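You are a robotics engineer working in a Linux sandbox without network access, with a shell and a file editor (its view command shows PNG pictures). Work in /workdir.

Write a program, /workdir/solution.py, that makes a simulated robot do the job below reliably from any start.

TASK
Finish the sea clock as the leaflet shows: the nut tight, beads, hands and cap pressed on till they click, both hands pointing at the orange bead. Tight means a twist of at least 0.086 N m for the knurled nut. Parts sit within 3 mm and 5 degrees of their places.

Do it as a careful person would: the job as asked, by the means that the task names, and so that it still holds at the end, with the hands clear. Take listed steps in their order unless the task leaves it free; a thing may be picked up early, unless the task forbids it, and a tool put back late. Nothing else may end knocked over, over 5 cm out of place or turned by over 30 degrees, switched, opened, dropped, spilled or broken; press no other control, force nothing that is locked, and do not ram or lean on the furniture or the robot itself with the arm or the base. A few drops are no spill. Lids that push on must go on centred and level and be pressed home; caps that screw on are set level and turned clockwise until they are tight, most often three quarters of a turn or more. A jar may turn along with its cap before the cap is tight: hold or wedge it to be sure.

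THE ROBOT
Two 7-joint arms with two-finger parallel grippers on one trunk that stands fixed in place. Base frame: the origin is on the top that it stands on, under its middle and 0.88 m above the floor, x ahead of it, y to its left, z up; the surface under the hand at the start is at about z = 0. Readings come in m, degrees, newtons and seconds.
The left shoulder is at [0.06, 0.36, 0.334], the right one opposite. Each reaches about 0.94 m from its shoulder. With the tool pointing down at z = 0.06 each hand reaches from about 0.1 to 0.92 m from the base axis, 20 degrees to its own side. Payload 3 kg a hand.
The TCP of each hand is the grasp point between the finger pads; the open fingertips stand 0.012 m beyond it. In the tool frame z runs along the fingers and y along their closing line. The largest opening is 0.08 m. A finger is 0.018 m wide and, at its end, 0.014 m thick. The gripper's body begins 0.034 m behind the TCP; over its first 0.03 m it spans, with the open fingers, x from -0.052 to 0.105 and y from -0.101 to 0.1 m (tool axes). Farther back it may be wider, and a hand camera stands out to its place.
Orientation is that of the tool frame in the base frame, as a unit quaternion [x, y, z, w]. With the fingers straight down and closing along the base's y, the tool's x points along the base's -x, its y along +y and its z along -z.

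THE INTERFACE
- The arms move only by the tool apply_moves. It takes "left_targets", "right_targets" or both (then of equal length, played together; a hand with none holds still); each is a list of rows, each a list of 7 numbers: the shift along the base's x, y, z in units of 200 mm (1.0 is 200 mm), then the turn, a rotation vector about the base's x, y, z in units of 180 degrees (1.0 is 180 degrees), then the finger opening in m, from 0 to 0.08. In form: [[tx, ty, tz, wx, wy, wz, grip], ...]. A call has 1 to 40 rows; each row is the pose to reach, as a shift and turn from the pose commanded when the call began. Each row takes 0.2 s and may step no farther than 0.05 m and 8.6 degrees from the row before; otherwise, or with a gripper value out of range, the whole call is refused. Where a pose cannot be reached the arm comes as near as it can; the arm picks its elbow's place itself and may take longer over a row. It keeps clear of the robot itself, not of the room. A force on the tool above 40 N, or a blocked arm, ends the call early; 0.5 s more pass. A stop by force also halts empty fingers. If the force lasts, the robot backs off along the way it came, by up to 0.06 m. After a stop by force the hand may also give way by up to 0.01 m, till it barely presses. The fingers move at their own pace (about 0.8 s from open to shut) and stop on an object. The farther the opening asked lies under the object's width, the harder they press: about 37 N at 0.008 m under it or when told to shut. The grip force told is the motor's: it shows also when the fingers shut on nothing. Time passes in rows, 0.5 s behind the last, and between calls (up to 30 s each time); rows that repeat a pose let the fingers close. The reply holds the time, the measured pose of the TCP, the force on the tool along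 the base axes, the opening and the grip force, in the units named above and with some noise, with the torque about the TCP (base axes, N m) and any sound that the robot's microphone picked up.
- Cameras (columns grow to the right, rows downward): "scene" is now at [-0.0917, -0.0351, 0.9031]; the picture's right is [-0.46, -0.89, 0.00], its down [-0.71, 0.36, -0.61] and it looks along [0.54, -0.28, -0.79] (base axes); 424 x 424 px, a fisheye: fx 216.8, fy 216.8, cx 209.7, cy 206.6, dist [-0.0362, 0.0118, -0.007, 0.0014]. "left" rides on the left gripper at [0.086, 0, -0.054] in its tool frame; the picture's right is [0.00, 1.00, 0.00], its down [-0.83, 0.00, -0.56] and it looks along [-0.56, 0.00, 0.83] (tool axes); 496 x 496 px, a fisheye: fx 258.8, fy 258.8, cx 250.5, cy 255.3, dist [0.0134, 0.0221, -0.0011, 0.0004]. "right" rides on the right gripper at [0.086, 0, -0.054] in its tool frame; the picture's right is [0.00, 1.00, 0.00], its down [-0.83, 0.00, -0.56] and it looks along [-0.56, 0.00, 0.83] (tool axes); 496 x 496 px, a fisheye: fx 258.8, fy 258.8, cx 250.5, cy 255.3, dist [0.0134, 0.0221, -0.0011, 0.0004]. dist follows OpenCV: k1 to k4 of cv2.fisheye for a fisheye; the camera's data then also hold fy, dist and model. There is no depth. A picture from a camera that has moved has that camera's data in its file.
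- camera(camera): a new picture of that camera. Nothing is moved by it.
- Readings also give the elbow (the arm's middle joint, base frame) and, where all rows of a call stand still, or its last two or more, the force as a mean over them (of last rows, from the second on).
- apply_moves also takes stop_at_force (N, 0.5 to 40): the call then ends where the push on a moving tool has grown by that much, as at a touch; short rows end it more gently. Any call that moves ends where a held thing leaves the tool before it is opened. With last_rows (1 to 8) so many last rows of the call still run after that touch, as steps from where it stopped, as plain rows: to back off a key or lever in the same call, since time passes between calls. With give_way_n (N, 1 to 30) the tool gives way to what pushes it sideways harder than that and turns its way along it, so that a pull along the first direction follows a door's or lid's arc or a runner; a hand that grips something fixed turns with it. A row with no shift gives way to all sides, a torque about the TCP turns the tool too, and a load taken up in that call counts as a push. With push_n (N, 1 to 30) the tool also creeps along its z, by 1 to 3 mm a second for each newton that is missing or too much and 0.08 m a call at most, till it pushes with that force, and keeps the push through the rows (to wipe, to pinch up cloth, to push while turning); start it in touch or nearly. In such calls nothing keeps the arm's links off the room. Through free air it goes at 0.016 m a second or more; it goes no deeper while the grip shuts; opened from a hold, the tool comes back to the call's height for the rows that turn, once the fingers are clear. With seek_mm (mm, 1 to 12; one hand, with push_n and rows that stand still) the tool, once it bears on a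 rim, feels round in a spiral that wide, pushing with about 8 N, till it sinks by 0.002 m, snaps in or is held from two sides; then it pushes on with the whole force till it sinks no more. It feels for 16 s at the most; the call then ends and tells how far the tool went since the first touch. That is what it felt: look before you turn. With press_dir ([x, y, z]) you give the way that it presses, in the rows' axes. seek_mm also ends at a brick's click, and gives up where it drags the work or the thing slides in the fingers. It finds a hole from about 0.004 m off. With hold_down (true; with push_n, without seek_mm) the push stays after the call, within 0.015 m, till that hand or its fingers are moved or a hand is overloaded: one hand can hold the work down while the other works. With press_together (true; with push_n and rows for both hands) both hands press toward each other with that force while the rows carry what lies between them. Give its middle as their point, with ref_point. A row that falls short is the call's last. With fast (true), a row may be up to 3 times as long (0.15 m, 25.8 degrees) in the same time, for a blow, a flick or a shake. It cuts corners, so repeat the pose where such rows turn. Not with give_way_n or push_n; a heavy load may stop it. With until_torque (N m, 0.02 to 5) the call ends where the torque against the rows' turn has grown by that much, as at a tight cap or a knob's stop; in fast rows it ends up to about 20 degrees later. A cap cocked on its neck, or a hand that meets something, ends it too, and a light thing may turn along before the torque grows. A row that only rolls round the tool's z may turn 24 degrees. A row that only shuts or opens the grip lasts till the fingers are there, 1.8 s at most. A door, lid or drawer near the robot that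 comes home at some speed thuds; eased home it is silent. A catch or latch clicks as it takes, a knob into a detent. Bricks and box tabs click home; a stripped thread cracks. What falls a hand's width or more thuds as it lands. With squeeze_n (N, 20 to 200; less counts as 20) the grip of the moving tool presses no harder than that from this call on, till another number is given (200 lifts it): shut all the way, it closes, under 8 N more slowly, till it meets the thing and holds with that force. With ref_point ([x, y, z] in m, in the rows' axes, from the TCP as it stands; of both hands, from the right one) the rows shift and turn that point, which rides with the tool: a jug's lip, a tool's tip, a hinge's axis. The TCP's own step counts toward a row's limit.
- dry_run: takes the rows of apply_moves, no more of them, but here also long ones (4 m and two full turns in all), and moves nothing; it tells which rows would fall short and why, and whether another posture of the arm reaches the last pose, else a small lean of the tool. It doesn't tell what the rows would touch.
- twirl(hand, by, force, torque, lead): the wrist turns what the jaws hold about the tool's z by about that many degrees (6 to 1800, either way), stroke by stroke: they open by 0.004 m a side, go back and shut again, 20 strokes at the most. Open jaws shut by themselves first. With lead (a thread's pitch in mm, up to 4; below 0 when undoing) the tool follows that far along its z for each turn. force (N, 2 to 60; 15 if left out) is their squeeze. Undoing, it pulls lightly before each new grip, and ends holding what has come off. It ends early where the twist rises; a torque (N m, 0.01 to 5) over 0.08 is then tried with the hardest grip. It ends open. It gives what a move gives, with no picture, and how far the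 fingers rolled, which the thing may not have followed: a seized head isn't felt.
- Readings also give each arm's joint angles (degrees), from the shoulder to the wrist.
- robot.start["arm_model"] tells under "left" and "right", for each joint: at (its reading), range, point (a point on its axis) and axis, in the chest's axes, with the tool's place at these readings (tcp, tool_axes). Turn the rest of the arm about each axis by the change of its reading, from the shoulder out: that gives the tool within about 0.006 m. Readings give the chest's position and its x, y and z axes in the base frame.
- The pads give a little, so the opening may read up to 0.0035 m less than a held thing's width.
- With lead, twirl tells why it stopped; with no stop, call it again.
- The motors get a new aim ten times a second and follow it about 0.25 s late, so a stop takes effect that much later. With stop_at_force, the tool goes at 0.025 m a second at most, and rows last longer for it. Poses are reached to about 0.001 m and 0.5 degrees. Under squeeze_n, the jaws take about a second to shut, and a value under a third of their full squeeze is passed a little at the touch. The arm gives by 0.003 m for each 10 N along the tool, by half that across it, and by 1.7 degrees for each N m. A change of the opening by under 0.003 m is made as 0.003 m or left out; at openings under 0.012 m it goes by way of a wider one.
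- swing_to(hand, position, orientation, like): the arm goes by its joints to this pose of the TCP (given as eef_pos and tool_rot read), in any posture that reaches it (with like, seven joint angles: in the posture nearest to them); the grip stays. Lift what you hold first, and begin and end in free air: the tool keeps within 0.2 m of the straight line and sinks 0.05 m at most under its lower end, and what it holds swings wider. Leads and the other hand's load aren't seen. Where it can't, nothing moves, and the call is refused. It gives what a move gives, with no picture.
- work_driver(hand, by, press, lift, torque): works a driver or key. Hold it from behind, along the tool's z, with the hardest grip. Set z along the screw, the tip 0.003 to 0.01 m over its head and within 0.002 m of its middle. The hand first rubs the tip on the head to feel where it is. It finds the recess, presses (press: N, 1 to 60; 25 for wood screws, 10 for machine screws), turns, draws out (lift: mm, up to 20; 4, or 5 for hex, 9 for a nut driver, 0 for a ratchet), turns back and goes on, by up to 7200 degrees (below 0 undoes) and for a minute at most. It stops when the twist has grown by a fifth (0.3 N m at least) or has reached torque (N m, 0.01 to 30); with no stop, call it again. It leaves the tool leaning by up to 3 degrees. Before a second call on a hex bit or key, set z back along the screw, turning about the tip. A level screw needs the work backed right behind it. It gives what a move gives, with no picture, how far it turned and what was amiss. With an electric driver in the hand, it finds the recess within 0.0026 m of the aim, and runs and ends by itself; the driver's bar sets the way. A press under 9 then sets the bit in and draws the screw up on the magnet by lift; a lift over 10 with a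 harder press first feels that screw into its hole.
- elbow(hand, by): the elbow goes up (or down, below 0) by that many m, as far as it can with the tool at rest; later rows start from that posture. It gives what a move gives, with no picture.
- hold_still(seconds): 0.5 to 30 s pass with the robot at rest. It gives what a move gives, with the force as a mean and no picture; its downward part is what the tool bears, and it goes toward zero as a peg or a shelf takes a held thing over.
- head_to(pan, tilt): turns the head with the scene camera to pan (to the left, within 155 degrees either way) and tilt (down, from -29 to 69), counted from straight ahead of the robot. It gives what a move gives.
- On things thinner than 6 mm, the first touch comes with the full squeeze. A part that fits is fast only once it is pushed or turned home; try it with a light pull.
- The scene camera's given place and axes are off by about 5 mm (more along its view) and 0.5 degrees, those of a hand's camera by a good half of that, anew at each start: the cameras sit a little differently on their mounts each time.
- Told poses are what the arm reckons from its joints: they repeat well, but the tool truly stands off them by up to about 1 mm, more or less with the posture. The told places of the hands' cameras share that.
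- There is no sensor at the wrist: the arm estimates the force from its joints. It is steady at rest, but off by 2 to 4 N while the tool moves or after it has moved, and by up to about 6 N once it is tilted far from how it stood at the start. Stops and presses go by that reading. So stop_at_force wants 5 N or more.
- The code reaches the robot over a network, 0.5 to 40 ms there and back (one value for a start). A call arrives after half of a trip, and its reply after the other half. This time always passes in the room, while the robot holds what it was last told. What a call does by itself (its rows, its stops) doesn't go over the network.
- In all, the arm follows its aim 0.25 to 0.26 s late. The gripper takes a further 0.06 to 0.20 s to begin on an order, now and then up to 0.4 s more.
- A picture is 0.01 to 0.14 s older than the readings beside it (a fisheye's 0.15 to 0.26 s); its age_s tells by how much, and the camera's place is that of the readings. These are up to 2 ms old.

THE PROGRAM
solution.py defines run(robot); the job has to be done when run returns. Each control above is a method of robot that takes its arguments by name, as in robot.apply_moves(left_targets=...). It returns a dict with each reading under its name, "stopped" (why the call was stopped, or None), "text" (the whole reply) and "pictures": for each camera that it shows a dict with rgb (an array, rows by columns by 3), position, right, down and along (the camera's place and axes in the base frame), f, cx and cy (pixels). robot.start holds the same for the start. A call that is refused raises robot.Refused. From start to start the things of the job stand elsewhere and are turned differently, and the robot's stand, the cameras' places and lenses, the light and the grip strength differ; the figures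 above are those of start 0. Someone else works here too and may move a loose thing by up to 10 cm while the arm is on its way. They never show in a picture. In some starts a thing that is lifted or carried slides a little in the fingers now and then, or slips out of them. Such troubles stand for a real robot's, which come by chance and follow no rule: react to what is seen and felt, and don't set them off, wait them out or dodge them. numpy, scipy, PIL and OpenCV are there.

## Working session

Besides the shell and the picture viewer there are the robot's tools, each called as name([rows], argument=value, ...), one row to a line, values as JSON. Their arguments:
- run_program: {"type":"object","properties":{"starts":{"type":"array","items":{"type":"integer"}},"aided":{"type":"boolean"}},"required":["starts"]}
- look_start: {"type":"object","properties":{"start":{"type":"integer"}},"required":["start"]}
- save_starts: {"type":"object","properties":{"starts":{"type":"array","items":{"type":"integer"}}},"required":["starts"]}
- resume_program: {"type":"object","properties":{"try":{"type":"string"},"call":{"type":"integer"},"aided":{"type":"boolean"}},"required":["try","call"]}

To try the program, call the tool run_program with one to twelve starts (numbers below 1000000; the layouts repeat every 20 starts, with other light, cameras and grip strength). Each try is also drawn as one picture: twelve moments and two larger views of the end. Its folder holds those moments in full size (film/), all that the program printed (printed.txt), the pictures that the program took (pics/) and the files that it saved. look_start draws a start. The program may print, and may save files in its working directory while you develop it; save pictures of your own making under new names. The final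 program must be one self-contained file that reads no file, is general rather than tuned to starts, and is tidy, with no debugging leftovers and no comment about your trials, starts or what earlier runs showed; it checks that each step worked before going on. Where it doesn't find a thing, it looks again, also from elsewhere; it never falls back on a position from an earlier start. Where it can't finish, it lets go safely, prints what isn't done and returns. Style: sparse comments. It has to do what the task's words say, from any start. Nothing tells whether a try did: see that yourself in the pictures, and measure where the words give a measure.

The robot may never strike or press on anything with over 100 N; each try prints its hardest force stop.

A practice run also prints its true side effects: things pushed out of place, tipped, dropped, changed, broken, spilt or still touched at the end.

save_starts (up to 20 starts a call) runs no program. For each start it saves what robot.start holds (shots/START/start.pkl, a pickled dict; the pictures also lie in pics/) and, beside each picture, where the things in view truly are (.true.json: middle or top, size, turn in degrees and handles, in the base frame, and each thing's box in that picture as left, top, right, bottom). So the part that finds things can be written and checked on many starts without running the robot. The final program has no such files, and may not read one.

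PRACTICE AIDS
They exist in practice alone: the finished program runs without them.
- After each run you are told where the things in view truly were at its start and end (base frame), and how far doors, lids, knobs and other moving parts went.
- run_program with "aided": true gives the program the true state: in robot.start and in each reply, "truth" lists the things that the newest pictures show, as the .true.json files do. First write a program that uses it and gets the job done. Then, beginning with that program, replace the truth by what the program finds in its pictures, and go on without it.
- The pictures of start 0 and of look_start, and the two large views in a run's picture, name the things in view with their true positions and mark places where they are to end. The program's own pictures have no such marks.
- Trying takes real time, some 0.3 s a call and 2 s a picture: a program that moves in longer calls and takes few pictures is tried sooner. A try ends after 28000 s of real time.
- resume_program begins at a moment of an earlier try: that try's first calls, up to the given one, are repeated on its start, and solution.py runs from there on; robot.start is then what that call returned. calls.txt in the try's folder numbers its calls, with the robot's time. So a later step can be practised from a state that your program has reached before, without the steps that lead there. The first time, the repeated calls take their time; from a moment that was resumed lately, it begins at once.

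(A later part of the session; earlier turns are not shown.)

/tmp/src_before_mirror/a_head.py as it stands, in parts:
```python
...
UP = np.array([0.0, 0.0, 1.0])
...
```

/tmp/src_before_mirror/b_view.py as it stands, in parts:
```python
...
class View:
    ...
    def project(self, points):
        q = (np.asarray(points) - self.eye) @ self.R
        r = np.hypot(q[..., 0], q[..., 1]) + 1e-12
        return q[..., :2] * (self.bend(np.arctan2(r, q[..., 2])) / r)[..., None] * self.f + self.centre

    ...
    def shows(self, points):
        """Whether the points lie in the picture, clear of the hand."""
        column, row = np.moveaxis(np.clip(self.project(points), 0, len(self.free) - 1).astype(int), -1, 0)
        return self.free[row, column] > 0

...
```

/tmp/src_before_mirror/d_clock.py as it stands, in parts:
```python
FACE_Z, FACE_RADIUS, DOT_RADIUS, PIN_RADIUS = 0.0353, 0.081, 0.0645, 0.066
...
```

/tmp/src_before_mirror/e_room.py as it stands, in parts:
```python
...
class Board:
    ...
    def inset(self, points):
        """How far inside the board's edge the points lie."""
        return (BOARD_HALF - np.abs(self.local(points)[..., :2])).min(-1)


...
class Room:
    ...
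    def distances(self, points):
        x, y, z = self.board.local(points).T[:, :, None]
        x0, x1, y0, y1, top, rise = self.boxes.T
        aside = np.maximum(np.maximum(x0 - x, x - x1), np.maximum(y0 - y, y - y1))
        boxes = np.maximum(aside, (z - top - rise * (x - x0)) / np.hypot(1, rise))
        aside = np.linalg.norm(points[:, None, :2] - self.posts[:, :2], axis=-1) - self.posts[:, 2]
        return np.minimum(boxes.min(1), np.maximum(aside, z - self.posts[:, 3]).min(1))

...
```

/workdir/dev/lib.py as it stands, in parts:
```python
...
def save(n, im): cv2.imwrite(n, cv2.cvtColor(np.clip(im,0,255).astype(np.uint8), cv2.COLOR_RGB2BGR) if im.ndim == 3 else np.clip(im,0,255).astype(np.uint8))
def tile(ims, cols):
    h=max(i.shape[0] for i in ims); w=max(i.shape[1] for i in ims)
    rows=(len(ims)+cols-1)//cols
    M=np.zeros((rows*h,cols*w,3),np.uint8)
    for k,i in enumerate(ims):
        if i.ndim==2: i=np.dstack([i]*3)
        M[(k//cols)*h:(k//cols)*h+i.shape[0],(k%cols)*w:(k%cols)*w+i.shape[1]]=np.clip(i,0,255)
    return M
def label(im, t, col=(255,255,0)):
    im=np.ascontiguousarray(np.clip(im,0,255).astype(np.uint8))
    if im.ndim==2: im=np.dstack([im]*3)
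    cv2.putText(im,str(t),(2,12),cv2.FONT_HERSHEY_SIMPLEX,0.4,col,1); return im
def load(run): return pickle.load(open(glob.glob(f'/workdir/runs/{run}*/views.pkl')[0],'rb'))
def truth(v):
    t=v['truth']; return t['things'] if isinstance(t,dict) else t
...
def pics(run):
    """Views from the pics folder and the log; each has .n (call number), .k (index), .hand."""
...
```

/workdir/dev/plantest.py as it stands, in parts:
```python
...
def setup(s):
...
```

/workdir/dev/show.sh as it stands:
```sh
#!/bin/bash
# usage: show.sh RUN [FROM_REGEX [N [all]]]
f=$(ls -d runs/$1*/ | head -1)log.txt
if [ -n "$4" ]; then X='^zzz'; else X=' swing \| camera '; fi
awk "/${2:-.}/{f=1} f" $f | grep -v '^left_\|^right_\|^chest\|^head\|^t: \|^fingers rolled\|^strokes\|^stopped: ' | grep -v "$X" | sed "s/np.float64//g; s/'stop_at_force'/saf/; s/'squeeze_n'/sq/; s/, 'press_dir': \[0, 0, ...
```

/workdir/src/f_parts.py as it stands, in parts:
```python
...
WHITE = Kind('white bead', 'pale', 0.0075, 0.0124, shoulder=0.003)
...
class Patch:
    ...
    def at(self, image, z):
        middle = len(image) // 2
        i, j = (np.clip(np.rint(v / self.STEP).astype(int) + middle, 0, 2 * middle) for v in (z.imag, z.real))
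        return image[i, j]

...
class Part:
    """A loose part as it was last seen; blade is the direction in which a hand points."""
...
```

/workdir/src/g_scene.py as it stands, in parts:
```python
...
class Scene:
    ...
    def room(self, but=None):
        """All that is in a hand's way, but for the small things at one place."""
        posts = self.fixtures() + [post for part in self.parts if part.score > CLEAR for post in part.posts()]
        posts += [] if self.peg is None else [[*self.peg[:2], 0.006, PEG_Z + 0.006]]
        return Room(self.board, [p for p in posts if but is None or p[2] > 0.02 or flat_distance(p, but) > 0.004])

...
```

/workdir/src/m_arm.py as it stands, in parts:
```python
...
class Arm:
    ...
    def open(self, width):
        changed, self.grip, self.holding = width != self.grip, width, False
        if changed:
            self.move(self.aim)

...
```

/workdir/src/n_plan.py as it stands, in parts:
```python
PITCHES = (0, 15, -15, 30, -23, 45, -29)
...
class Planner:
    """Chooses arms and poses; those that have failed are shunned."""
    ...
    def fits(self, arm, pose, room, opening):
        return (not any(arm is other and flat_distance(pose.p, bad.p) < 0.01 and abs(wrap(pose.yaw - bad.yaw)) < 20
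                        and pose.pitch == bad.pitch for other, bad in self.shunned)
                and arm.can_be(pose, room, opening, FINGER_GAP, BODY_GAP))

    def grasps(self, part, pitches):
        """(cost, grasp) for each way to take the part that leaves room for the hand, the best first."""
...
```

```bash
cd /workdir; dev/show.sh 042_start51 '= orange' 48; grep -n 'INSPECT orange' runs/042_start51/log.txt | cut -c1-140 | head -20
```

```text
========= orange bead at 12 o'clock
#119 r t362/569 [248.2,1.3,114.5] y0.2 p-0.1 F [0.7,-1.0,-0.2] Tz -0.15 w 79.5  
INSPECT orange bead [360. 293.   8.] 0.77 -> orange bead 0.72 [360.7,291.9,7.9] T90 az 90
PICK right orange bead 0.72 [360.7,291.9,7.9] T90 az 90 [359.1 297.7  14. ] (105.0,0) END [285.1 146.2  23.5] (90,0)
#129 r t381/591 [352.3,277.6,114.6] y-165.1 p-0.1 F [-0.5,-1.0,-1.5] Tz 0.02 w 28.5  
#133 r t386/595 [359.1,297.8,49.6] y-255.0 p-0.1 F [-2.2,-0.6,0.4] Tz 0.05 w 28.5  
NEAR -0.05 [-0.9  4.4  0. ] [0. 0. 0.]
SETBACK orange bead at 12 o'clock it is no longer there
#135 r t388/597 [359.0,297.7,49.9] y-255.0 p-0.1 F [-2.2,-0.6,0.3] Tz 0.04 w 28.5  
#136 r t389/599 [359.0,297.5,114.5] y-255.0 p-0.1 F [-1.2,-0.5,-2.1] Tz 0.03 w 28.5  
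TRACK [248.39   1.55  35.3 ] 7.11 [0.2 0.2 0.3 0.3 0.1 0.1]
#139 r t393/603 [226.5,84.5,114.6] y-255.0 p-0.2 F [-0.5,-0.8,-0.2] Tz -0.13 w 80.1  
SCAN 
      long hand 0.94 [339.0,-214.9,13.5] T0 pt 128.5 
      white bead 0.97 [259.7,206.3,15.2] T0 
      short hand 0.76 [173.6,-136.2,4.5] T30 az 155 pt -25.0 
      cap 0.88 [210.4,-226.0,15.0] T0 
      white bead 0.86 [225.6,222.4,15.2] T0 
      white bead 0.83 [347.3,165.1,15.2] T0 
      white bead 0.25 [396.5,264.9,8.0] T0 
      white bead 0.20 [424.5,289.9,8.0] T0 
      white bead 0.18 [179.5,74.0,8.0] T0 
      white bead 0.10 [348.5,290.9,8.0] T0 
      white bead 0.09 [179.4,-116.0,8.0] T0 
      white bead 0.08 [159.3,-319.0,8.0] T0 
      white bead 0.07 [386.5,290.9,8.0] T0
TRACK [249.02   1.23  35.3 ] 7.11 [0.4 0.1 0.1 0.7 0.2 0.1]
CALIB [247.74   1.37  35.3 ] 6.99 [0.19 1.69 1.45] [-0.29 -0.08 -0.02] 0.5 7 55 0.23
SCAN 
      long hand 0.92 [338.7,-214.8,13.5] T0 pt 128.5 
      short hand 0.77 [173.8,-135.5,4.5] T30 az 154 pt -25.5 
      white bead 0.95 [259.4,206.1,15.2] T0 
      white bead 0.91 [225.3,222.2,15.2] T0 
      white bead 0.91 [347.1,165.0,15.2] T0 
      cap 0.85 [210.2,-225.7,15.0] T0 
      short hand 0.33 [153.1,-6.7,4.5] T49 az 134 pt -45.5 
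      white bead 0.15 [432.2,357.2,8.0] T0 
      white bead 0.09 [432.2,317.2,8.0] T0 
      white bead 0.09 [242.2,284.3,8.0] T0 
      white bead 0.08 [396.2,259.2,8.0] T0 
      white bead 0.07 [160.1,-26.7,8.0] T0 
      white bead 0.07 [310.2,290.2,8.0] T0
TRACK [248.38   0.71  35.3 ] 7.14 [0.3 0.2 0.3 0.1 0.5]
SCAN 
      long hand 0.93 [338.8,-214.8,13.5] T0 pt 128.5 
      white bead 0.97 [259.6,206.3,15.2] T0 
      short hand 0.77 [174.2,-135.8,4.5] T30 az 155 pt -25.0 
      cap 0.89 [209.9,-225.6,15.0] T0 
160:INSPECT orange bead [360. 293.   8.] 0.77 -> orange bead 0.72 [360.7, 291.9, 7.9] T90 az 90
```

```bash
cd /workdir && dev/show.sh 042_start43 'CALIB' 200 | grep 'CALIB\|TRACK\|SETB\|seek\|PICK\|SEAT\|NEAR\|====\|stopped' | head -40 | cut -c1-200; echo; dev/show.sh 042_start59 '= white bead at 9' 60 | cut -c1-180
```

```text
CALIB [289.46  41.01  35.3 ] -0.26 [-1.4   2.25  1.18] [ 0.05  0.64 -0.03] -0.34 7 45 0.34
========= washer
TRACK [289.86  40.95  35.3 ] -0.11 [0.3 0.2 0.2 0.5 0.5]
PICK right washer 0.89 [352.9,176.7,18.5] T0 [352.9 176.7  27.5] (15.0,0) END [289.9  40.9  45.8] (0,0)
NEAR 0.65 [-0.  -0.9  0. ] [0.5 1.  0. ]
TRACK [289.48  41.36  35.3 ] -0.2 [0.2 0.1 0.2 0.4 0.6 0.3 0.3]
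#64 r t80/112 [289.4,41.3,56.0] y0.1 p0.1 F [-0.8,0.2,-1.1] Tz -0.05 w 21.1 {saf: 6} ['stopped in row 18 (right hand): the force on the tool changed by as much as was asked; the commanded pose now ']
#65 r t93/152 [283.5,38.7,48.0] y-0.9 p-0.1 F [2.5,0.5,-0.6] Tz -0.08 w 20.8 {'push_n': 8,'seek_mm': 3} ['the right tool went since the first touch: [-0.0059,-0.0026,0.0003]','stopped in row 3 (right 
SETBACK washer it does not find its pin
#70 r t102/171 [266.3,-108.4,22.0] y-269.9 p0.2 F [-0.5,0.1,-0.6] Tz 0.11 w 20.8 {saf: 6} ['stopped in row 8 (right hand): the force on the tool changed by as much as was asked; the commanded pose now
TRACK [285.22  38.52  35.3 ] -3.53 [0.3 0.2 0.3 0.4]
SEAT washer 0.06 11.5
TRACK [284.69  38.96  35.3 ] -3.53 [0.5 0.3 0.2 0.6 0.3 0.5 0.3 0.3]
SEAT washer 0.06 12.4
TRACK [285.77  38.45  35.3 ] -3.51 [0.1 0.1 0.2 0.9 0.2 0.1]
SEAT washer 0.06 11.1
PICK right washer 0.86 [268.7,-107.0,10.5] T0 [ 268.7 -107.    22.2] (90.0,0) END [285.8  38.5  48.5] (0,0)
NEAR 0.59 [ 0.2 -0.  -0. ] [0.5 1.  0. ]
#89 r t126/205 [268.5,-107.1,21.6] y-269.8 p-0.0 F [1.0,0.5,-0.2] Tz 0.12 w 29.0 {saf: 7} ['stopped in row 7 (right hand): the force on the tool changed by as much as was asked; the commanded pose now
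TRACK [285.93  38.48  35.3 ] -3.58 [0.2 0.1 0.1 0.5 0.4 0.4]
#97 r t139/232 [286.2,38.9,59.2] y0.1 p-0.0 F [0.0,0.5,-1.6] Tz -0.01 w 20.8 {saf: 6} ['stopped in row 18 (right hand): the force on the tool changed by as much as was asked; the commanded pose now ']
#98 r t148/260 [278.4,40.7,47.6] y0.1 p-0.0 F [-2.1,-5.2,7.8] Tz 0.18 w 20.5 {'push_n': 8,'seek_mm': 3} ['the right tool went since the first touch: [-0.0078,0.002,0.0]']
SETBACK washer it does not find its pin
TRACK few dots 1
TRACK few dots 2
TRACK [277.74  41.53  35.3 ] -4.82 [0.5 0.4 0.2 0.3 0. ]
TRACK [277.98  41.2   35.3 ] -4.7 [0.1 0.2 0.2 0.3 0.7 0.3 0.1]
SEAT washer 0.07 10.6
PICK right washer 0.86 [265.9,-108.4,10.5] T0 [ 265.9 -108.4   22.2] (90.0,0) END [278.   41.2  48.5] (0,0)
NEAR 0.56 [ 0.1 -0.2 -0. ] [0.5 1.  0. ]
#124 r t180/301 [266.2,-108.2,21.7] y-269.8 p-0.2 F [-0.1,0.5,-0.8] Tz 0.0 w 30.0 {saf: 7} ['stopped in row 7 (right hand): the force on the tool changed by as much as was asked; the commanded pose no
TRACK [277.89  41.08  35.3 ] -4.77 [0.1 0.2 0.3 0.4 0.3 0.4]
#132 r t194/326 [278.4,41.1,59.2] y0.1 p0.1 F [0.1,0.8,-0.9] Tz 0.07 w 20.5 {saf: 6} ['stopped in row 19 (right hand): the force on the tool changed by as much as was asked; the commanded pose now ']
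#133 r t197/334 [278.4,40.6,47.9] y0.1 p0.1 F [0.1,-0.5,-0.2] Tz -0.04 w 20.8 {'push_n': 8,'seek_mm': 3} ['the right tool went since the first touch: [-0.0003,-0.0006,-0.0113]','stopped in row 3 (righ
TRACK [278.05  41.14  35.3 ] -4.85 [0.2 0.  0.1 0.6 0.5 0.6 0.3 0.4]
SEAT washer 0.72 0.3
========= nut
PICK right nut 0.72 [274.5,170.9,13.5] T0 [274.5 170.9  24.5] (-35.0,0) END [278.   41.1  53.8] (0,0)
NEAR 0.74 [-0.2 -1.3  0. ] [0.5 1.  0. ]
TRACK [278.28  42.15  35.3 ] -4.31 [0.2 0.  0.1 0.4 0.1 0.4 0.3]

========= white bead at 9 o'clock
#246 r t510/737 [166.6,-66.2,114.9] y-135.2 p-0.0 F [2.0,0.6,-1.6] Tz -0.01 w 80.0  
INSPECT white bead [327. 219.  15.] 0.82 -> white bead 0.94 [326.5,219.3,15.2] T0
PICK right white bead 0.94 [326.5,219.3,15.2] T0 [326.5 219.3  25.9] (155.0,30) END [114.9  11.9  52.2] (-45,30)
#255 r t521/750 [318.5,243.6,115.3] y-194.9 p-0.1 F [-0.2,-0.6,-0.6] Tz 0.01 w 23.1  
#258 r t524/752 [327.2,219.4,61.9] y-205.1 p29.9 F [-0.4,1.0,2.2] Tz -0.07 w 23.1  
NEAR 0.85 [-0.4 -0.3  0. ] [0.5 1.  0. ]
#260 r t525/754 [327.2,219.7,43.3] y-205.1 p29.8 F [0.5,0.7,0.7] Tz -0.08 w 23.1  
#261 r t527/755 [326.8,220.0,26.1] y-205.1 p29.9 F [-0.9,0.4,0.5] Tz -0.09 w 23.1 {saf: 7} 
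#262 r t528/757 [326.8,220.0,26.1] y-205.1 p29.9 F [-0.8,0.4,0.4] Tz -0.08 w 13.9 {sq: 60} 
#263 r t530/759 [326.7,219.7,115.0] y-205.2 p29.9 F [1.9,2.2,1.5] Tz -0.18 w 13.9  
#264 swing_to r REFUSED it found no way there; nothing moved [0.115 0.012 0.115]
#265 dry right hand would fall short: row 29,30,31,32 (row 29: the arm would meet the robot's body; short by 0.004 m and 151.0 degrees; another posture of the arm reaches the last 
SETBACK white bead at 9 o'clock the arm does not get there
#268 r t534/765 [255.9,132.8,42.6] y90.0 p30.2 F [-0.1,1.9,2.0] Tz -0.01 w 13.9  
#269 r t536/768 [255.7,132.7,26.8] y90.0 p30.2 F [0.7,0.4,0.9] Tz -0.04 w 13.9 {saf: 6} 
#270 r t537/768 [255.7,132.7,26.8] y90.0 p30.2 F [0.8,0.4,0.9] Tz -0.04 w 22.9  
#271 r t539/770 [255.6,132.6,115.4] y90.0 p30.2 F [1.1,0.6,0.2] Tz -0.12 w 22.9  
#272 r t540/771 [255.6,132.6,115.4] y90.0 p30.2 F [1.2,0.7,0.2] Tz -0.12 w 29.8  
#273 r t541/772 [255.6,132.6,115.4] y90.0 p30.2 F [1.2,0.7,0.2] Tz -0.14 w 29.8  
#274 r t542/772 [255.6,132.6,115.3] y90.0 p30.2 F [1.1,0.7,0.3] Tz -0.13 w 80.0  
INSPECT white bead [256. 132.  16.] 2.00 -> white bead 0.91 [255.7,131.2,15.2] T0
PICK right white bead 0.91 [255.7,131.2,15.2] T0 [255.7 131.2  25.9] (105.0,30) END [114.9  11.9  52.2] (30,30)
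#283 r t552/785 [303.9,240.4,115.1] y-254.9 p-0.0 F [0.2,-0.7,-1.4] Tz -0.02 w 22.9  
#286 r t555/787 [255.7,131.0,61.9] y-254.9 p29.9 F [-0.9,2.1,1.0] Tz 0.01 w 22.9  
NEAR 0.97 [-0.3  0.1 -0. ] [0.5 1.  0. ]
#288 r t556/789 [255.6,130.6,42.7] y-255.1 p29.9 F [0.3,1.2,0.2] Tz -0.1 w 22.9  
#289 r t558/790 [255.5,131.1,25.9] y-255.0 p29.8 F [-1.5,0.7,1.4] Tz -0.05 w 22.9 {saf: 7} 
#290 r t559/792 [255.5,131.1,26.0] y-255.0 p29.8 F [-1.4,0.8,1.7] Tz -0.05 w 13.7 {sq: 60} 
#291 r t561/796 [255.7,130.7,115.1] y-255.0 p29.8 F [-0.3,1.1,-0.4] Tz -0.06 w 13.7  
TRACK few dots 3
TRACK [180.48  -1.19  35.3 ] 78.32 [0.  0.2 0.1 0.2 0.2 0.1]
#299 r t567/806 [115.8,12.5,115.3] y30.2 p30.1 F [0.2,-0.5,0.9] Tz -0.03 w 13.7  
#300 r t568/808 [115.9,12.4,62.3] y30.2 p30.1 F [0.7,1.2,1.2] Tz 0.13 w 13.7  
#301 r t570/811 [115.9,12.5,54.3] y30.2 p30.1 F [0.7,0.2,2.3] Tz 0.08 w 13.7 {saf: 6} 
#302 r t571/813 [115.7,12.3,53.2] y30.2 p30.1 F [2.0,1.6,0.4] Tz 0.09 w 13.7  
#303 r t572/814 [115.8,12.5,53.0] y30.2 p30.1 F [1.2,1.7,5.1] Tz 0.11 w 13.7  
#304 r t572/816 [115.5,12.5,52.3] y30.2 p30.2 F [-0.6,1.2,5.0] Tz 0.1 w 13.7  
#305 r t573/818 [115.0,12.6,51.7] y30.2 p30.2 F [-0.2,0.6,5.2] Tz 0.06 w 13.7  
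#306 r t574/819 [114.6,12.7,51.0] y30.3 p30.2 F [-2.3,0.2,6.8] Tz 0.02 w 13.7  
#307 r t574/821 [114.1,12.8,49.8] y30.3 p30.3 F [-5.1,0.2,8.7] Tz 0.03 w 13.7  
#308 r t575/823 [115.7,12.6,52.2] y30.3 p30.0 F [0.4,-0.5,5.0] Tz -0.13 w 13.7  
#309 r t577/826 [115.8,12.7,53.2] y30.2 p30.1 F [1.2,0.1,-0.5] Tz -0.09 w 23.5  
#310 r t579/827 [115.7,11.6,115.0] y30.2 p30.1 F [2.5,3.7,1.3] Tz 0.13 w 23.5  
TRACK few dots 2
#312 r t580/829 [115.8,11.8,115.0] y30.2 p30.1 F [2.4,3.8,1.2] Tz 0.13 w 80.0  
TRACK [180.46  -1.48  35.3 ] 78.35 [0.1 0.1 0.1 0.4 0.3 0.2 0.2]
SEAT white bead at 9 o'clock 0.55 0.4
#315 r t584/833 [216.9,-25.5,115.3] y30.0 p0.1 F [0.2,0.1,1.2] Tz -0.04 w 0.0  
TRACK few dots 2
TRACK [180.96  -1.01  35.3 ] 78.29 [0.1 0.  0.  0.1 0.1]
TRACK few dots 2
TRACK [180.61  -1.54  35.3 ] 78.27 [0.1 0.2 0.3 0.2 0.3 0.1]
#326 r t593/843 [116.4,12.5,115.3] y29.9 p-0.1 F [2.7,-0.5,0.4] Tz 0.06 w 0.0  
#327 r t594/844 [116.4,12.8,72.5] y29.9 p-0.0 F [0.5,1.0,1.2] Tz 0.09 w 0.0  
#328 r t596/846 [116.3,12.5,60.8] y29.9 p-0.0 F [1.1,0.9,1.2] Tz 0.04 w 0.0 {saf: 6} 
#329 r t597/847 [116.3,12.6,60.6] y29.9 p-0.2 F [0.4,0.0,1.9] Tz 0.02 w 0.0  
#330 r t598/849 [116.0,12.9,59.8] y29.9 p-0.1 F [-0.9,-0.8,4.4] Tz 0.02 w 0.0  
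#331 r t598/850 [115.7,12.7,59.1] y29.9 p-0.0 F [-2.2,1.2,5.6] Tz 0.02 w 0.0  
#332 r t599/852 [115.7,12.7,58.9] y30.0 p-0.1 F [-3.6,1.4,6.7] Tz 0.02 w 0.0  
```

```bash
cd /workdir && dev/show.sh 042_start59 '#332' 22 | cut -c1-180; sed -n '/#56 /,/#66 /p' runs/042_start43/log.txt | cut -c1-420;  sed -n '/#95 /,/#99 /p' runs/042_start43/log.txt | cut -c1-420; cat > /tmp/t10.py <<'EOF'
import sys; sys.path.insert(0,'/workdir/dev')
from lib import *
L=load('042_start51')
for k,p in enumerate(L[:-1]):
    if p['truth']:
        o=[t for t in truth(p) if t['name']=='orange hour bead']
        if o and (k<40 or k%12==0): print(k,p['n'],o[0]['centre'],o[0]['tilt'],end=' | ')
EOF
python /tmp/t10.py
```

```text
#332 r t599/852 [115.7,12.7,58.9] y30.0 p-0.1 F [-3.6,1.4,6.7] Tz 0.02 w 0.0  
#333 r t600/854 [115.5,12.8,58.0] y30.0 p-0.1 F [-4.1,2.3,7.3] Tz 0.03 w 0.0  
#334 r t601/856 [116.5,13.0,56.3] y29.9 p0.1 F [-0.7,0.4,3.5] Tz 0.02 w 0.0  
#335 r t601/858 [117.0,13.0,57.9] y29.9 p-0.1 F [0.4,0.5,3.4] Tz 0.1 w 0.0  
FELT -6.3
#336 r t604/860 [116.1,12.3,115.0] y29.9 p-0.0 F [-0.3,2.2,1.0] Tz 0.02 w 0.0  
TRACK few dots 3
#338 r t605/862 [116.2,12.4,115.4] y29.9 p-0.0 F [-1.0,1.6,0.3] Tz 0.01 w 79.8  
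TRACK [180.37  -1.54  35.3 ] 78.32 [0.2 0.1 0.1 0.3 0.2 0.3 0.2]
SEAT white bead at 9 o'clock 0.57 0.2
========= short hand
CALIB [180.84  -1.81  35.3 ] 77.88 [ 2.75 -0.16 -1.17] [0.11 0.23 0.62] -0.39 7 50 0.29
INSPECT short hand [ 236. -122.   13.] 0.82 -> short hand 0.80 [234.7,-121.4,13.5] T0 pt -1.0
PICK left short hand 0.80 [234.7,-121.4,13.5] T0 pt -1.0 [ 234.7 -121.4   24.5] (-158.5,0) END [180.8  -1.8  62.8] ((-79.61969459163812),0)
#364 l t635/895 [213.4,-38.7,114.8] y-254.9 p-0.1 F [0.2,1.0,0.3] Tz 0.01 w 22.7  
#367 l t639/897 [234.8,-121.4,60.6] y-158.6 p-0.4 F [0.5,-0.8,-1.3] Tz -0.02 w 22.7  
NEAR 0.57 [0.2 0.6 0. ] [0.5 1.  0. ]
#369 l t640/899 [234.9,-121.9,41.0] y-158.6 p-0.4 F [0.1,0.2,-0.2] Tz -0.12 w 22.7  
#370 l t642/900 [235.3,-121.6,24.1] y-158.6 p-0.4 F [0.2,-0.1,-0.7] Tz 0.11 w 22.7 {saf: 7} 
#371 l t643/902 [235.3,-121.6,24.2] y-158.6 p-0.4 F [0.2,-0.2,-0.5] Tz 0.11 w 14.3 {sq: 60} 
#372 l t646/905 [234.9,-121.5,115.3] y-158.6 p0.0 F [1.0,0.1,-1.6] Tz -0.08 w 14.3  
TRACK [180.4   -1.75  35.3 ] 77.82 [0.1 0.2 0.2 0.2 0.4 0.1 0.2]
   #56 apply r t68/93 [353.1, 175.9, 27.0] yaw 15.1 pitch -0.0 F [-0.3, -1.1, -0.8] Tz 0.15 w 30.4 {'stop_at_force': 7} 
   #57 apply r t70/96 [353.2, 175.8, 27.0] yaw 15.1 pitch -0.0 F [-0.4, -1.0, -0.8] Tz 0.16 w 21.1 {'squeeze_n': 20} 
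   #58 apply r t72/99 [352.9, 175.1, 114.5] yaw 15.1 pitch -0.0 F [-0.6, 0.3, -0.6] Tz 0.01 w 21.1  
   #59 swing r t74/101 [289.2, 40.7, 115.2] yaw 0.1 pitch 0.1 F [0.6, -0.1, -0.3] Tz -0.08 w 21.1  
   #61 camera r 22 
TRACK [289.48  41.36  35.3 ] -0.2 [0.2 0.1 0.2 0.4 0.6 0.3 0.3]
   #62 apply r t75/104 [289.4, 41.0, 115.1] yaw 0.1 pitch 0.1 F [0.5, -0.1, -0.4] Tz -0.09 w 21.1  
   #63 apply r t76/106 [289.7, 41.8, 86.8] yaw 0.1 pitch 0.1 F [-0.3, 0.2, -0.8] Tz -0.07 w 21.1  
   #64 apply r t80/112 [289.4, 41.3, 56.0] yaw 0.1 pitch 0.1 F [-0.8, 0.2, -1.1] Tz -0.05 w 21.1 {'stop_at_force': 6} ['stopped in row 18 (right hand): the force on the tool changed by as much as was asked; the commanded pose now ']
   #65 apply r t93/152 [283.5, 38.7, 48.0] yaw -0.9 pitch -0.1 F [2.5, 0.5, -0.6] Tz -0.08 w 20.8 {'push_n': 8, 'seek_mm': 3, 'press_dir': [0, 0, -1]} ['the right tool went since the first touch: [-0.0059, -0.0026, 0.0003]', 'stopped in row 3 (right hand): it sank and bears again, or is held from two sides; the commanded pose is now t']
SETBACK washer it does not find its pin
   #66 apply r t95/158 [283.3, 37.4, 116.8] yaw -0.9 pitch 0.0 F [0.3, 1.4, -1.8] Tz 0.09 w 20.8  
   #95 apply r t134/224 [285.8, 38.2, 114.8] yaw 0.1 pitch -0.0 F [0.6, 0.2, -0.3] Tz -0.04 w 20.5  
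   #96 apply r t135/225 [285.7, 38.3, 89.8] yaw 0.1 pitch -0.0 F [-0.9, 1.0, 0.2] Tz 0.04 w 20.5  
   #97 apply r t139/232 [286.2, 38.9, 59.2] yaw 0.1 pitch -0.0 F [0.0, 0.5, -1.6] Tz -0.01 w 20.8 {'stop_at_force': 6} ['stopped in row 18 (right hand): the force on the tool changed by as much as was asked; the commanded pose now ']
   #98 apply r t148/260 [278.4, 40.7, 47.6] yaw 0.1 pitch -0.0 F [-2.1, -5.2, 7.8] Tz 0.18 w 20.5 {'push_n': 8, 'seek_mm': 3, 'press_dir': [0, 0, -1]} ['the right tool went since the first touch: [-0.0078, 0.002, 0.0]']
SETBACK washer it does not find its pin
   #99 apply r t150/265 [279.4, 40.9, 114.1] yaw 0.1 pitch 0.0 F [-0.9, -0.3, -1.0] Tz 0.15 w 20.8  
0 7 [0.36, 0.293, 0.007] 85 | 1 9 [0.36, 0.293, 0.007] 85 | 2 11 [0.36, 0.293, 0.007] 85 | 3 13 [0.36, 0.293, 0.007] 85 | 4 15 [0.36, 0.293, 0.007] 85 | 5 17 [0.36, 0.293, 0.007] 85 | 6 19 [0.36, 0.293, 0.007] 85 | 7 21 [0.36, 0.293, 0.007] 85 | 8 23 [0.36, 0.293, 0.007] 85 | 9 26 [0.36, 0.293, 0.007] 85 | 10 28 [0.36, 0.293, 0.007] 85 | 11 30 [0.36, 0.293, 0.007] 85 | 12 32 [0.36, 0.293, 0.007] 85 | 13 34 [0.36, 0.293, 0.007] 85 | 14 36 [0.36, 0.293, 0.007] 85 | 15 38 [0.36, 0.293, 0.007] 85 | 16 40 [0.36, 0.293, 0.007] 85 | 17 42 [0.36, 0.293, 0.007] 85 | 18 44 [0.36, 0.293, 0.007] 85 | 19 46 [0.36, 0.293, 0.007] 85 | 20 48 [0.36, 0.293, 0.007] 85 | 21 50 [0.36, 0.293, 0.007] 85 | 22 52 [0.36, 0.293, 0.007] 85 | 23 54 [0.36, 0.293, 0.007] 85 | 24 60 [0.36, 0.293, 0.007] 85 | 25 67 [0.36, 0.293, 0.007] 85 | 26 73 [0.36, 0.293, 0.007] 85 | 27 76 [0.36, 0.293, 0.007] 85 | 28 81 [0.36, 0.293, 0.007] 85 | 29 88 [0.36, 0.293, 0.007] 85 | 30 94 [0.36, 0.293, 0.007] 85 | 31 109 [0.36, 0.293, 0.007] 85 | 32 118 [0.36, 0.293, 0.007] 85 | 33 122 [0.36, 0.293, 0.007] 85 | 34 124 [0.36, 0.293, 0.007]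 85 | 35 126 [0.36, 0.293, 0.007] 85 | 36 128 [0.36, 0.293, 0.007] 85 | 37 134 [0.446, 0.331, 0.007] 90 | 38 138 [0.446, 0.331, 0.007] 90 | 39 141 [0.446, 0.331, 0.007] 90 | 48 159 [0.446, 0.331, 0.007] 90 | 60 183 [0.446, 0.331, 0.007] 90 | 84 248 [0.446, 0.331, 0.007] 90 | 96 293 [0.446, 0.331, 0.007] 90 | 108 320 [0.446, 0.331, 0.007] 90 | 132 404 [0.446, 0.331, 0.007] 90 | 144 440 [0.446, 0.331, 0.007] 90 | 156 485 [0.446, 0.331, 0.007] 90 | 168 512 [0.446, 0.331, 0.007] 90 | 192 596 [0.446, 0.331, 0.007] 90 | 204 632 [0.446, 0.331, 0.007] 90 | 216 677 [0.446, 0.331, 0.007] 90 | 228 704 [0.446, 0.331, 0.007] 90 | 252 788 [0.446, 0.331, 0.007] 90 | 264 824 [0.446, 0.331, 0.007] 90 | 276 869 [0.446, 0.331, 0.007] 90 | 288 896 [0.446, 0.331, 0.007] 90 | 312 980 [0.446, 0.331, 0.007] 90 | 324 1016 [0.446, 0.331, 0.007] 90 | 336 1061 [0.446, 0.331, 0.007] 90 | 
```

```bash
cd /workdir && ls -d runs/*start19 runs/*start39 2>/dev/null; dev/show.sh 034_start19 '= white bead at 9' 75 | grep -A32 'TRACK' | tail -42 | cut -c1-150; echo; dev/show.sh 042_start43 '= nut' 22 | cut -c1-250 | tail -12; echo; for r in runs/039_* runs/040_start40 runs/042_*; do echo $r $(grep -c 'heard.*snap' $r/log.txt) $(grep FELT $r/log.txt | tr '\n' ' '); done
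```

```text
runs/034_start19
#247 l t512/849 [233.5,-120.4,24.4] y-158.7 p-0.2 F [0.0,2.2,0.6] Tz 0.13 w 23.0 {saf: 7} 
#248 l t513/850 [233.4,-121.2,24.6] y-158.6 p0.2 F [-0.3,1.8,-1.4] Tz 0.06 w 13.9 {sq: 60} 
#249 l t515/854 [233.4,-120.7,114.9] y-158.6 p0.2 F [-1.5,0.9,-1.5] Tz -0.24 w 13.9  
TRACK [180.79   0.59  35.3 ] 77.58 [0.2 0.1 0.1 0.2 0.5 0.1 0.1]
TRACK [180.74   0.63  35.3 ] 77.6 [0.3 0.2 0.  0.1 0.7 0.1 0. ]
POINT 1.02 1.0
#254 l t519/862 [181.2,0.2,115.2] y-80.7 p0.1 F [-1.4,0.8,-0.3] Tz -0.04 w 13.9  
#255 l t520/863 [181.1,0.2,115.2] y-80.7 p0.1 F [-1.5,0.7,-0.2] Tz -0.04 w 13.9  
#256 l t521/864 [180.8,0.9,92.0] y-80.7 p0.1 F [-1.8,1.2,0.6] Tz -0.05 w 13.9  
#257 l t524/872 [181.0,-0.0,72.1] y-80.7 p0.2 F [-0.1,1.5,-0.1] Tz 0.07 w 13.9 {saf: 6} ['stopped in row 12 (left hand): the force on the tool changed
TRACK [180.4    1.94  35.3 ] 77.59 [0.3 0.1 0.3 0.1 0.1]
POINT 0.99 0.5
#259 l t527/880 [181.1,0.5,63.3] y-80.7 p0.1 F [-0.4,-0.4,1.3] Tz 0.18 w 13.9 {'push_n': 8,'seek_mm': 3} ['the left tool went since the first touch: [
#260 l t527/882 [181.0,0.6,63.3] y-80.7 p0.1 F [-0.4,-0.8,-2.1] Tz 0.18 w 13.9  
#261 l t529/883 [181.1,0.4,63.8] y-80.7 p0.1 F [-1.0,1.3,0.2] Tz 0.1 w 22.8  
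#262 l t530/884 [180.8,1.1,115.2] y-80.7 p0.1 F [0.1,0.9,-1.8] Tz -0.18 w 22.8  
TRACK [180.09   2.89  35.3 ] 77.54 [0.2 0.1 0.  0.6 0.1 0.1]
SEAT short hand 0.74 -0.9
BLADE 0.98 0.5
========= long hand
#264 l t532/887 [180.7,0.9,115.0] y-80.7 p0.1 F [0.1,0.9,-1.8] Tz -0.17 w 80.0  
INSPECT long hand [ 267. -182.   14.] 0.91 -> <<run_path>.Part object at 0x7ff04c405850>
PICK left <<run_path>.Part object at 0x7ff04c405850> [ 265.8 -182.3   24.5] (157.0,0) END [180.1   2.9  73. ] ((235.04468453066528),0)
#267 l t537/892 [288.6,-265.1,114.5] y-74.8 p0.2 F [-1.0,2.1,-0.1] Tz -0.06 w 23.2  
#270 l t542/897 [265.9,-182.6,60.0] y-203.2 p0.2 F [-1.2,2.0,1.2] Tz 0.06 w 23.2  
NEAR 0.85 [ 1.1 -0.3  0. ] [0.5 1.  0. ]
#272 l t543/899 [265.0,-181.9,41.5] y-203.2 p0.2 F [-0.8,1.9,0.8] Tz 0.09 w 23.2  
#273 l t544/900 [265.4,-182.0,24.0] y-203.2 p0.2 F [-0.1,0.5,0.5] Tz 0.19 w 23.2 {saf: 7} 
#274 l t545/902 [265.4,-181.9,24.1] y-203.2 p0.2 F [0.0,0.7,0.9] Tz 0.2 w 14.1 {sq: 60} 
#275 l t548/905 [265.3,-182.1,115.2] y-203.2 p0.1 F [-0.9,0.8,-0.4] Tz -0.16 w 14.1  
TRACK [179.69   2.96  35.3 ] 77.5 [0.1 0.1 0.1 0.3 0.5 0.2]
TRACK [179.74   2.92  35.3 ] 77.51 [0.1 0.  0.1 0.3 0.5 0.2]
POINT 1.05 0.5
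#280 l t552/912 [179.9,2.6,115.0] y-125.0 p0.2 F [0.9,0.6,-1.3] Tz -0.11 w 14.1  
#281 l t553/914 [179.8,2.6,92.0] y-125.0 p0.1 F [-0.9,3.1,-0.6] Tz 0.02 w 14.1  
#282 l t555/918 [180.0,2.3,75.0] y-125.0 p0.2 F [0.5,0.7,0.8] Tz 0.27 w 14.1 {saf: 6} 
TRACK [179.86   3.12  35.3 ] 77.47 [0.2 0.2 0.2 0.2 0.3]
POINT 1.00 0.5
#284 l t556/921 [180.0,2.5,74.2] y-125.0 p0.2 F [-0.1,1.1,1.1] Tz 0.27 w 14.1  
#285 l t557/922 [180.1,2.4,73.9] y-125.0 p0.1 F [0.3,3.0,4.4] Tz 0.19 w 14.1  
#286 l t557/924 [180.2,2.1,73.9] y-125.0 p0.1 F [-1.2,0.8,3.1] Tz 0.11 w 14.1  
#287 l t558/925 [180.0,2.3,73.8] y-124.9 p0.1 F [0.3,0.3,4.5] Tz 0.05 w 14.1  

#148 r t215/356 [273.5,169.6,115.1] y-34.9 p0.0 F [0.4,0.5,-1.1] Tz -0.01 w 22.1  
TRACK [278.28  42.15  35.3 ] -4.31 [0.2 0.  0.1 0.4 0.1 0.4 0.3]
#152 r t218/361 [278.5,42.3,114.7] y0.2 p0.1 F [-0.1,0.0,-1.1] Tz -0.11 w 22.1  
#153 r t219/362 [277.5,41.9,91.7] y0.2 p-0.0 F [-0.4,1.4,0.0] Tz 0.01 w 22.1  
#154 r t223/368 [278.4,42.0,62.4] y0.2 p0.1 F [0.3,0.6,-0.9] Tz 0.07 w 22.1 {saf: 6} ['stopped in row 17 (right hand): the force on the tool changed by as much as was asked; the commanded pose now ']
#155 r t240/417 [271.6,39.6,58.4] y-0.3 p0.0 F [-3.4,-1.6,4.7] Tz -0.12 w 22.1 {'push_n': 8,'seek_mm': 3} ['the right tool went since the first touch: [-0.0069,-0.0023,-0.0039]']
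SETBACK nut it does not find its pin
#156 r t242/422 [272.4,39.6,114.4] y-0.3 p-0.0 F [0.0,1.0,-1.8] Tz 0.06 w 22.1  
#159 r t246/428 [285.9,191.9,40.6] y-269.8 p0.1 F [0.0,-0.2,-1.7] Tz -0.06 w 22.1  
#160 r t248/430 [285.8,191.6,24.8] y-269.8 p0.2 F [0.5,0.0,-0.8] Tz -0.01 w 22.1 {saf: 6} 
#161 r t249/431 [285.9,191.6,24.8] y-269.8 p0.2 F [0.5,0.0,-0.5] Tz -0.02 w 32.0  
#162 r t252/433 [285.5,191.0,115.5] y-269.8 p0.2 F [-0.2,0.8,-1.7] Tz 0.04 w 32.0  

runs/039_start20 0 FELT 0.0
runs/039_start21 7 FELT -0.2
runs/039_start22 7 FELT 0.0 FELT 1.3 FELT 0.2
runs/039_start24 7 FELT 0.0
runs/039_start25 7 FELT -0.1
runs/039_start26 7 FELT 0.1 FELT -0.2
runs/039_start27 7 FELT 0.1
runs/039_start29 7 FELT 0.4
runs/039_start30 0
runs/039_start33 7 FELT -0.5
runs/039_start36 7 FELT -0.2 FELT -0.8
runs/039_start38 7 FELT 0.3
runs/040_start40 7 FELT -0.2 FELT 0.4
runs/042_start43 7 FELT 0.4
runs/042_start48 7 FELT 0.1 FELT -0.5 FELT -0.4 FELT 0.1
runs/042_start51 0 FELT 0.1
runs/042_start52 7 FELT 0.0
runs/042_start54 7 FELT 0.1
runs/042_start55 7 FELT -0.3 FELT -0.6
runs/042_start56 7 FELT -0.1
runs/042_start57 7 FELT -0.1 FELT 0.9
runs/042_start59 6 FELT 0.0 FELT -6.3
runs/042_start70 7 FELT 0.0
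```

```bash
cd /workdir && cat > /tmp/t11.py <<'EOF'
import sys; sys.path.insert(0,'/workdir/dev')
from lib import *
V=pics('042_start51'); ims=[]
p=np.array([0.446,0.331,0.007])
c=[]
for k in range(37,110):
    v=V[k]
    if v.shows(p): c.append((np.linalg.norm(v.eye-p),k))
print(sorted(c)[:12])
for d,k in sorted(c)[:2]:
    v=V[k]; im=np.ascontiguousarray(v.rgb.copy()); q=v.project(p); cv2.circle(im,(int(q[0]),int(q[1])),14,(0,255,0),1); ims.append(label(im,k)); print(k,v.eye,v.tcp)
im=cv2.imread('/workdir/runs/042_start51/pics/000_left.png')[...,::-1]; ims.append(im)
im=cv2.imread('/workdir/shots/10/pics/000_scene.png')[...,::-1]; ims.append(im)
save('/tmp/a.png',tile(ims,2))
import json
seen={}
for s in range(20):
  for cam in ('scene','left','right'):
    for t in json.load(open(f'/workdir/shots/{s}/pics/000_{cam}.true.json'))['things']:
        if s in (0,1,2,4,11) and ('stirrer' in t['name'] or 'shaker' in t['name']): seen.setdefault(t['name'],{k:v for k,v in t.items() if k not in('box','name')})
for k,v in seen.items(): print(k,v)
EOF
python /tmp/t11.py
```

```text
[(np.float64(0.16296870550060574), 37), (np.float64(0.18771632207457953), 96), (np.float64(0.18808847583179422), 76), (np.float64(0.23189469224891637), 75), (np.float64(0.23205513354842808), 95), (np.float64(0.2759336814745082), 39), (np.float64(0.27655771836231735), 88), (np.float64(0.295396395494953), 52), (np.float64(0.2955289267690804), 107), (np.float64(0.3219720072123465), 41), (np.float64(0.32224677565803067), 86), (np.float64(0.3533003245877136), 105)]
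37 [0.3797 0.2155 0.1009] [0.3593 0.2977 0.05  ]
96 [0.3475 0.319  0.1663] [0.3458 0.2346 0.1149]
resin stirrer head {'centre': [0.396, 0.45, 0.299], 'handles': [[0.353, 0.45, 0.357]], 'moves': 'slides', 'axis': [0.0, 0.0, -1.0], 'now': 0.0, 'shut_open': [0.0, 0.11]}
resin stirrer paddle {'centre': [0.348, 0.45, 0.184], 'moves': 'turns', 'axis': [0.0, 0.0, 1.0], 'pivot': [0.348, 0.45, 0.2], 'now': 0.0, 'shut_open': [0.0, 360.0]}
paint shaker rubber cup {'centre': [0.453, 0.23, 0.082], 'moves': 'slides', 'axis': [0.0, 0.0, -1.0], 'now': -0.0, 'shut_open': [0.0, 0.004]}
resin stirrer plug {'centre': [0.673, 0.35, 0.24], 'size': [0.036, 0.04, 0.043], 'yaw': -90.0, 'tilt': 90, 'foot_top_z': [0.22, 0.26]}
paint shaker plug {'centre': [0.673, 0.15, 0.24], 'size': [0.036, 0.04, 0.043], 'yaw': -90.0, 'tilt': 90, 'foot_top_z': [0.22, 0.26]}
```

View /tmp/a.png

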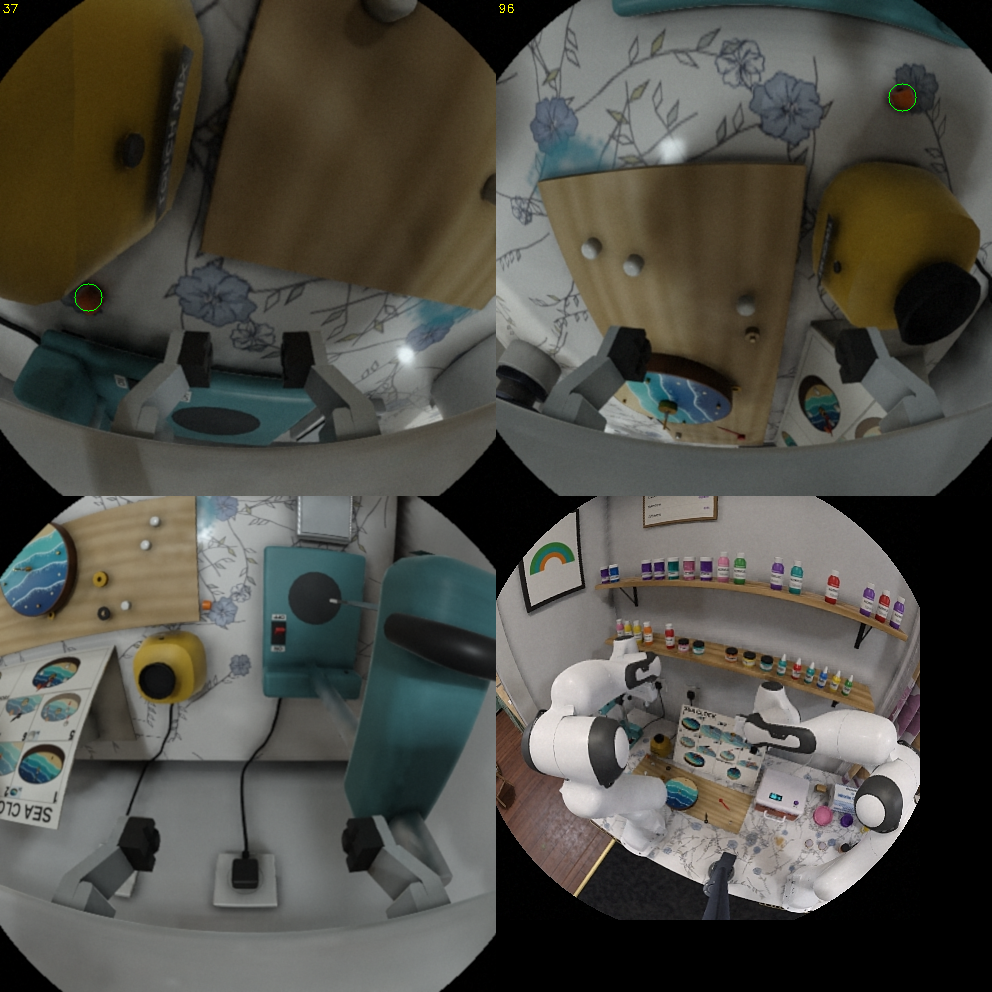

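```bash
cd /workdir && dev/show.sh 034_start19 '= white bead at 9' 30 | cut -c1-190 | tail -17; cat > /tmp/t12.py <<'EOF'
import sys; sys.path.insert(0,'/workdir/dev')
from plantest import *
for s in range(20):
    W,sc=setup(s); print(s,'centre %d'%(1000*sc.board.inset(sc.clock.centre)),[int(1000*sc.board.inset(sc.clock.at(h,PIN_RADIUS))) for h in (12,3,6,9)],end=' | ')
print()
W,sc=setup(11); P=Planner(W); sc.parts=[]
for y in np.arange(0.38,0.28,-0.02):
    row=''
    for x in np.arange(-0.2,0.201,0.02):
        p=sc.board.at(x,y,0.0062); part=Part(WHITE,1,p); room=sc.room(but=p)
        if room.distances(p[None]+0.003*UP)[0]<0.007: row+='#'; continue
        ok=any(P.fits(a,g.pose,room,g.opening) for c,g in P.grasps(part,PITCHES)[:60] for a in W.arms)
        row+='.' if ok else 'X'
    print('%.2f'%y,row,flush=True)
EOF
timeout 560 python /tmp/t12.py
```

```text
#207 r t466/796 [119.7,13.7,60.8] y-194.8 p-0.0 F [0.5,-1.2,-1.0] Tz -0.06 w 13.9  
#208 r t468/799 [120.7,13.3,52.9] y-194.9 p-0.0 F [3.1,-0.9,0.5] Tz 0.03 w 13.9 {saf: 6} 
#209 r t468/801 [120.3,13.2,51.8] y-194.9 p0.1 F [4.3,-1.1,1.8] Tz -0.06 w 13.9  
#210 r t469/802 [120.4,13.3,51.6] y-194.8 p-0.0 F [1.8,-0.8,3.8] Tz -0.02 w 13.9  
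#211 r t470/804 [119.8,13.4,50.7] y-194.8 p-0.0 F [1.1,-1.8,5.0] Tz 0.07 w 13.9  
#212 r t470/805 [119.2,13.7,49.9] y-194.8 p-0.0 F [0.5,-2.2,4.2] Tz 0.05 w 13.9  
#213 r t471/807 [119.6,13.6,49.6] y-194.8 p-0.0 F [1.0,-2.1,4.8] Tz 0.09 w 13.9  ['heard: snap']
#214 r t472/809 [119.8,13.5,50.6] y-194.9 p-0.1 F [3.5,-0.8,-1.0] Tz 0.0 w 13.9  
#215 r t473/810 [119.7,13.5,50.6] y-194.8 p-0.1 F [0.7,-0.3,-1.6] Tz -0.01 w 22.8  
#216 r t475/812 [119.8,12.9,115.1] y-194.8 p-0.1 F [1.4,-1.1,-2.2] Tz -0.28 w 22.8  
TRACK [180.81   0.24  35.3 ] 77.72 [0.  0.  0.2 0.2 0.4 0.2 0.1]
SEAT white bead at 9 o'clock 0.58 0.1
========= short hand
CALIB [180.71   0.56  35.3 ] 77.61 [ 0.29  1.27 -1.8 ] [ 0.18  0.08 -0.06] 0.47 7 51 0.29
INSPECT short hand [ 235. -121.   13.] 0.82 -> <<run_path>.Part object at 0x7ff04c405850>
PICK left <<run_path>.Part object at 0x7ff04c405850> [ 233.6 -120.5   24.5] (-158.5,0) END [180.7   0.6  62.8] ((-79.8907503000092),0)
#241 l t505/844 [212.3,-38.0,114.8] y-255.1 p-0.1 F [-1.3,2.8,1.1] Tz 0.1 w 23.0  
0 centre 85 [19, 80, 49, 89] | 1 centre 87 [56, 54, 82, 28] | 2 centre 62 [56, 72, 67, -3] | 3 centre 95 [28, 95, 39, 95] | 4 centre 46 [69, 92, 22, -15] | 5 centre 58 [76, 49, -7, 66] | 6 centre 33 [95, 53, -29, 12] | 7 centre 96 [30, 96, 37, 96] | 8 centre 98 [33, 86, 37, 82] | 9 centre 87 [88, 21, 85, 47] | 10 centre 73 [7, 69, 61, 76] | 11 centre 65 [69, 73, 0, 56] | 12 centre 95 [28, 95, 39, 95] | 13 centre 95 [28, 95, 39, 95] | 14 centre 69 [73, 3, 64, 65] | 15 centre 95 [28, 95, 39, 95] | 16 centre 95 [28, 95, 39, 95] | 17 centre 95 [29, 95, 38, 95] | 18 centre 95 [28, 95, 39, 95] | 19 centre 25 [39, 90, 12, -38] | 
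0.38 #####################
0.36 #####XXXXX......XXXXX
0.34 #####...........XXXXX
0.32 ####X...........XXXXX
0.30 ###X...........XX###X
```

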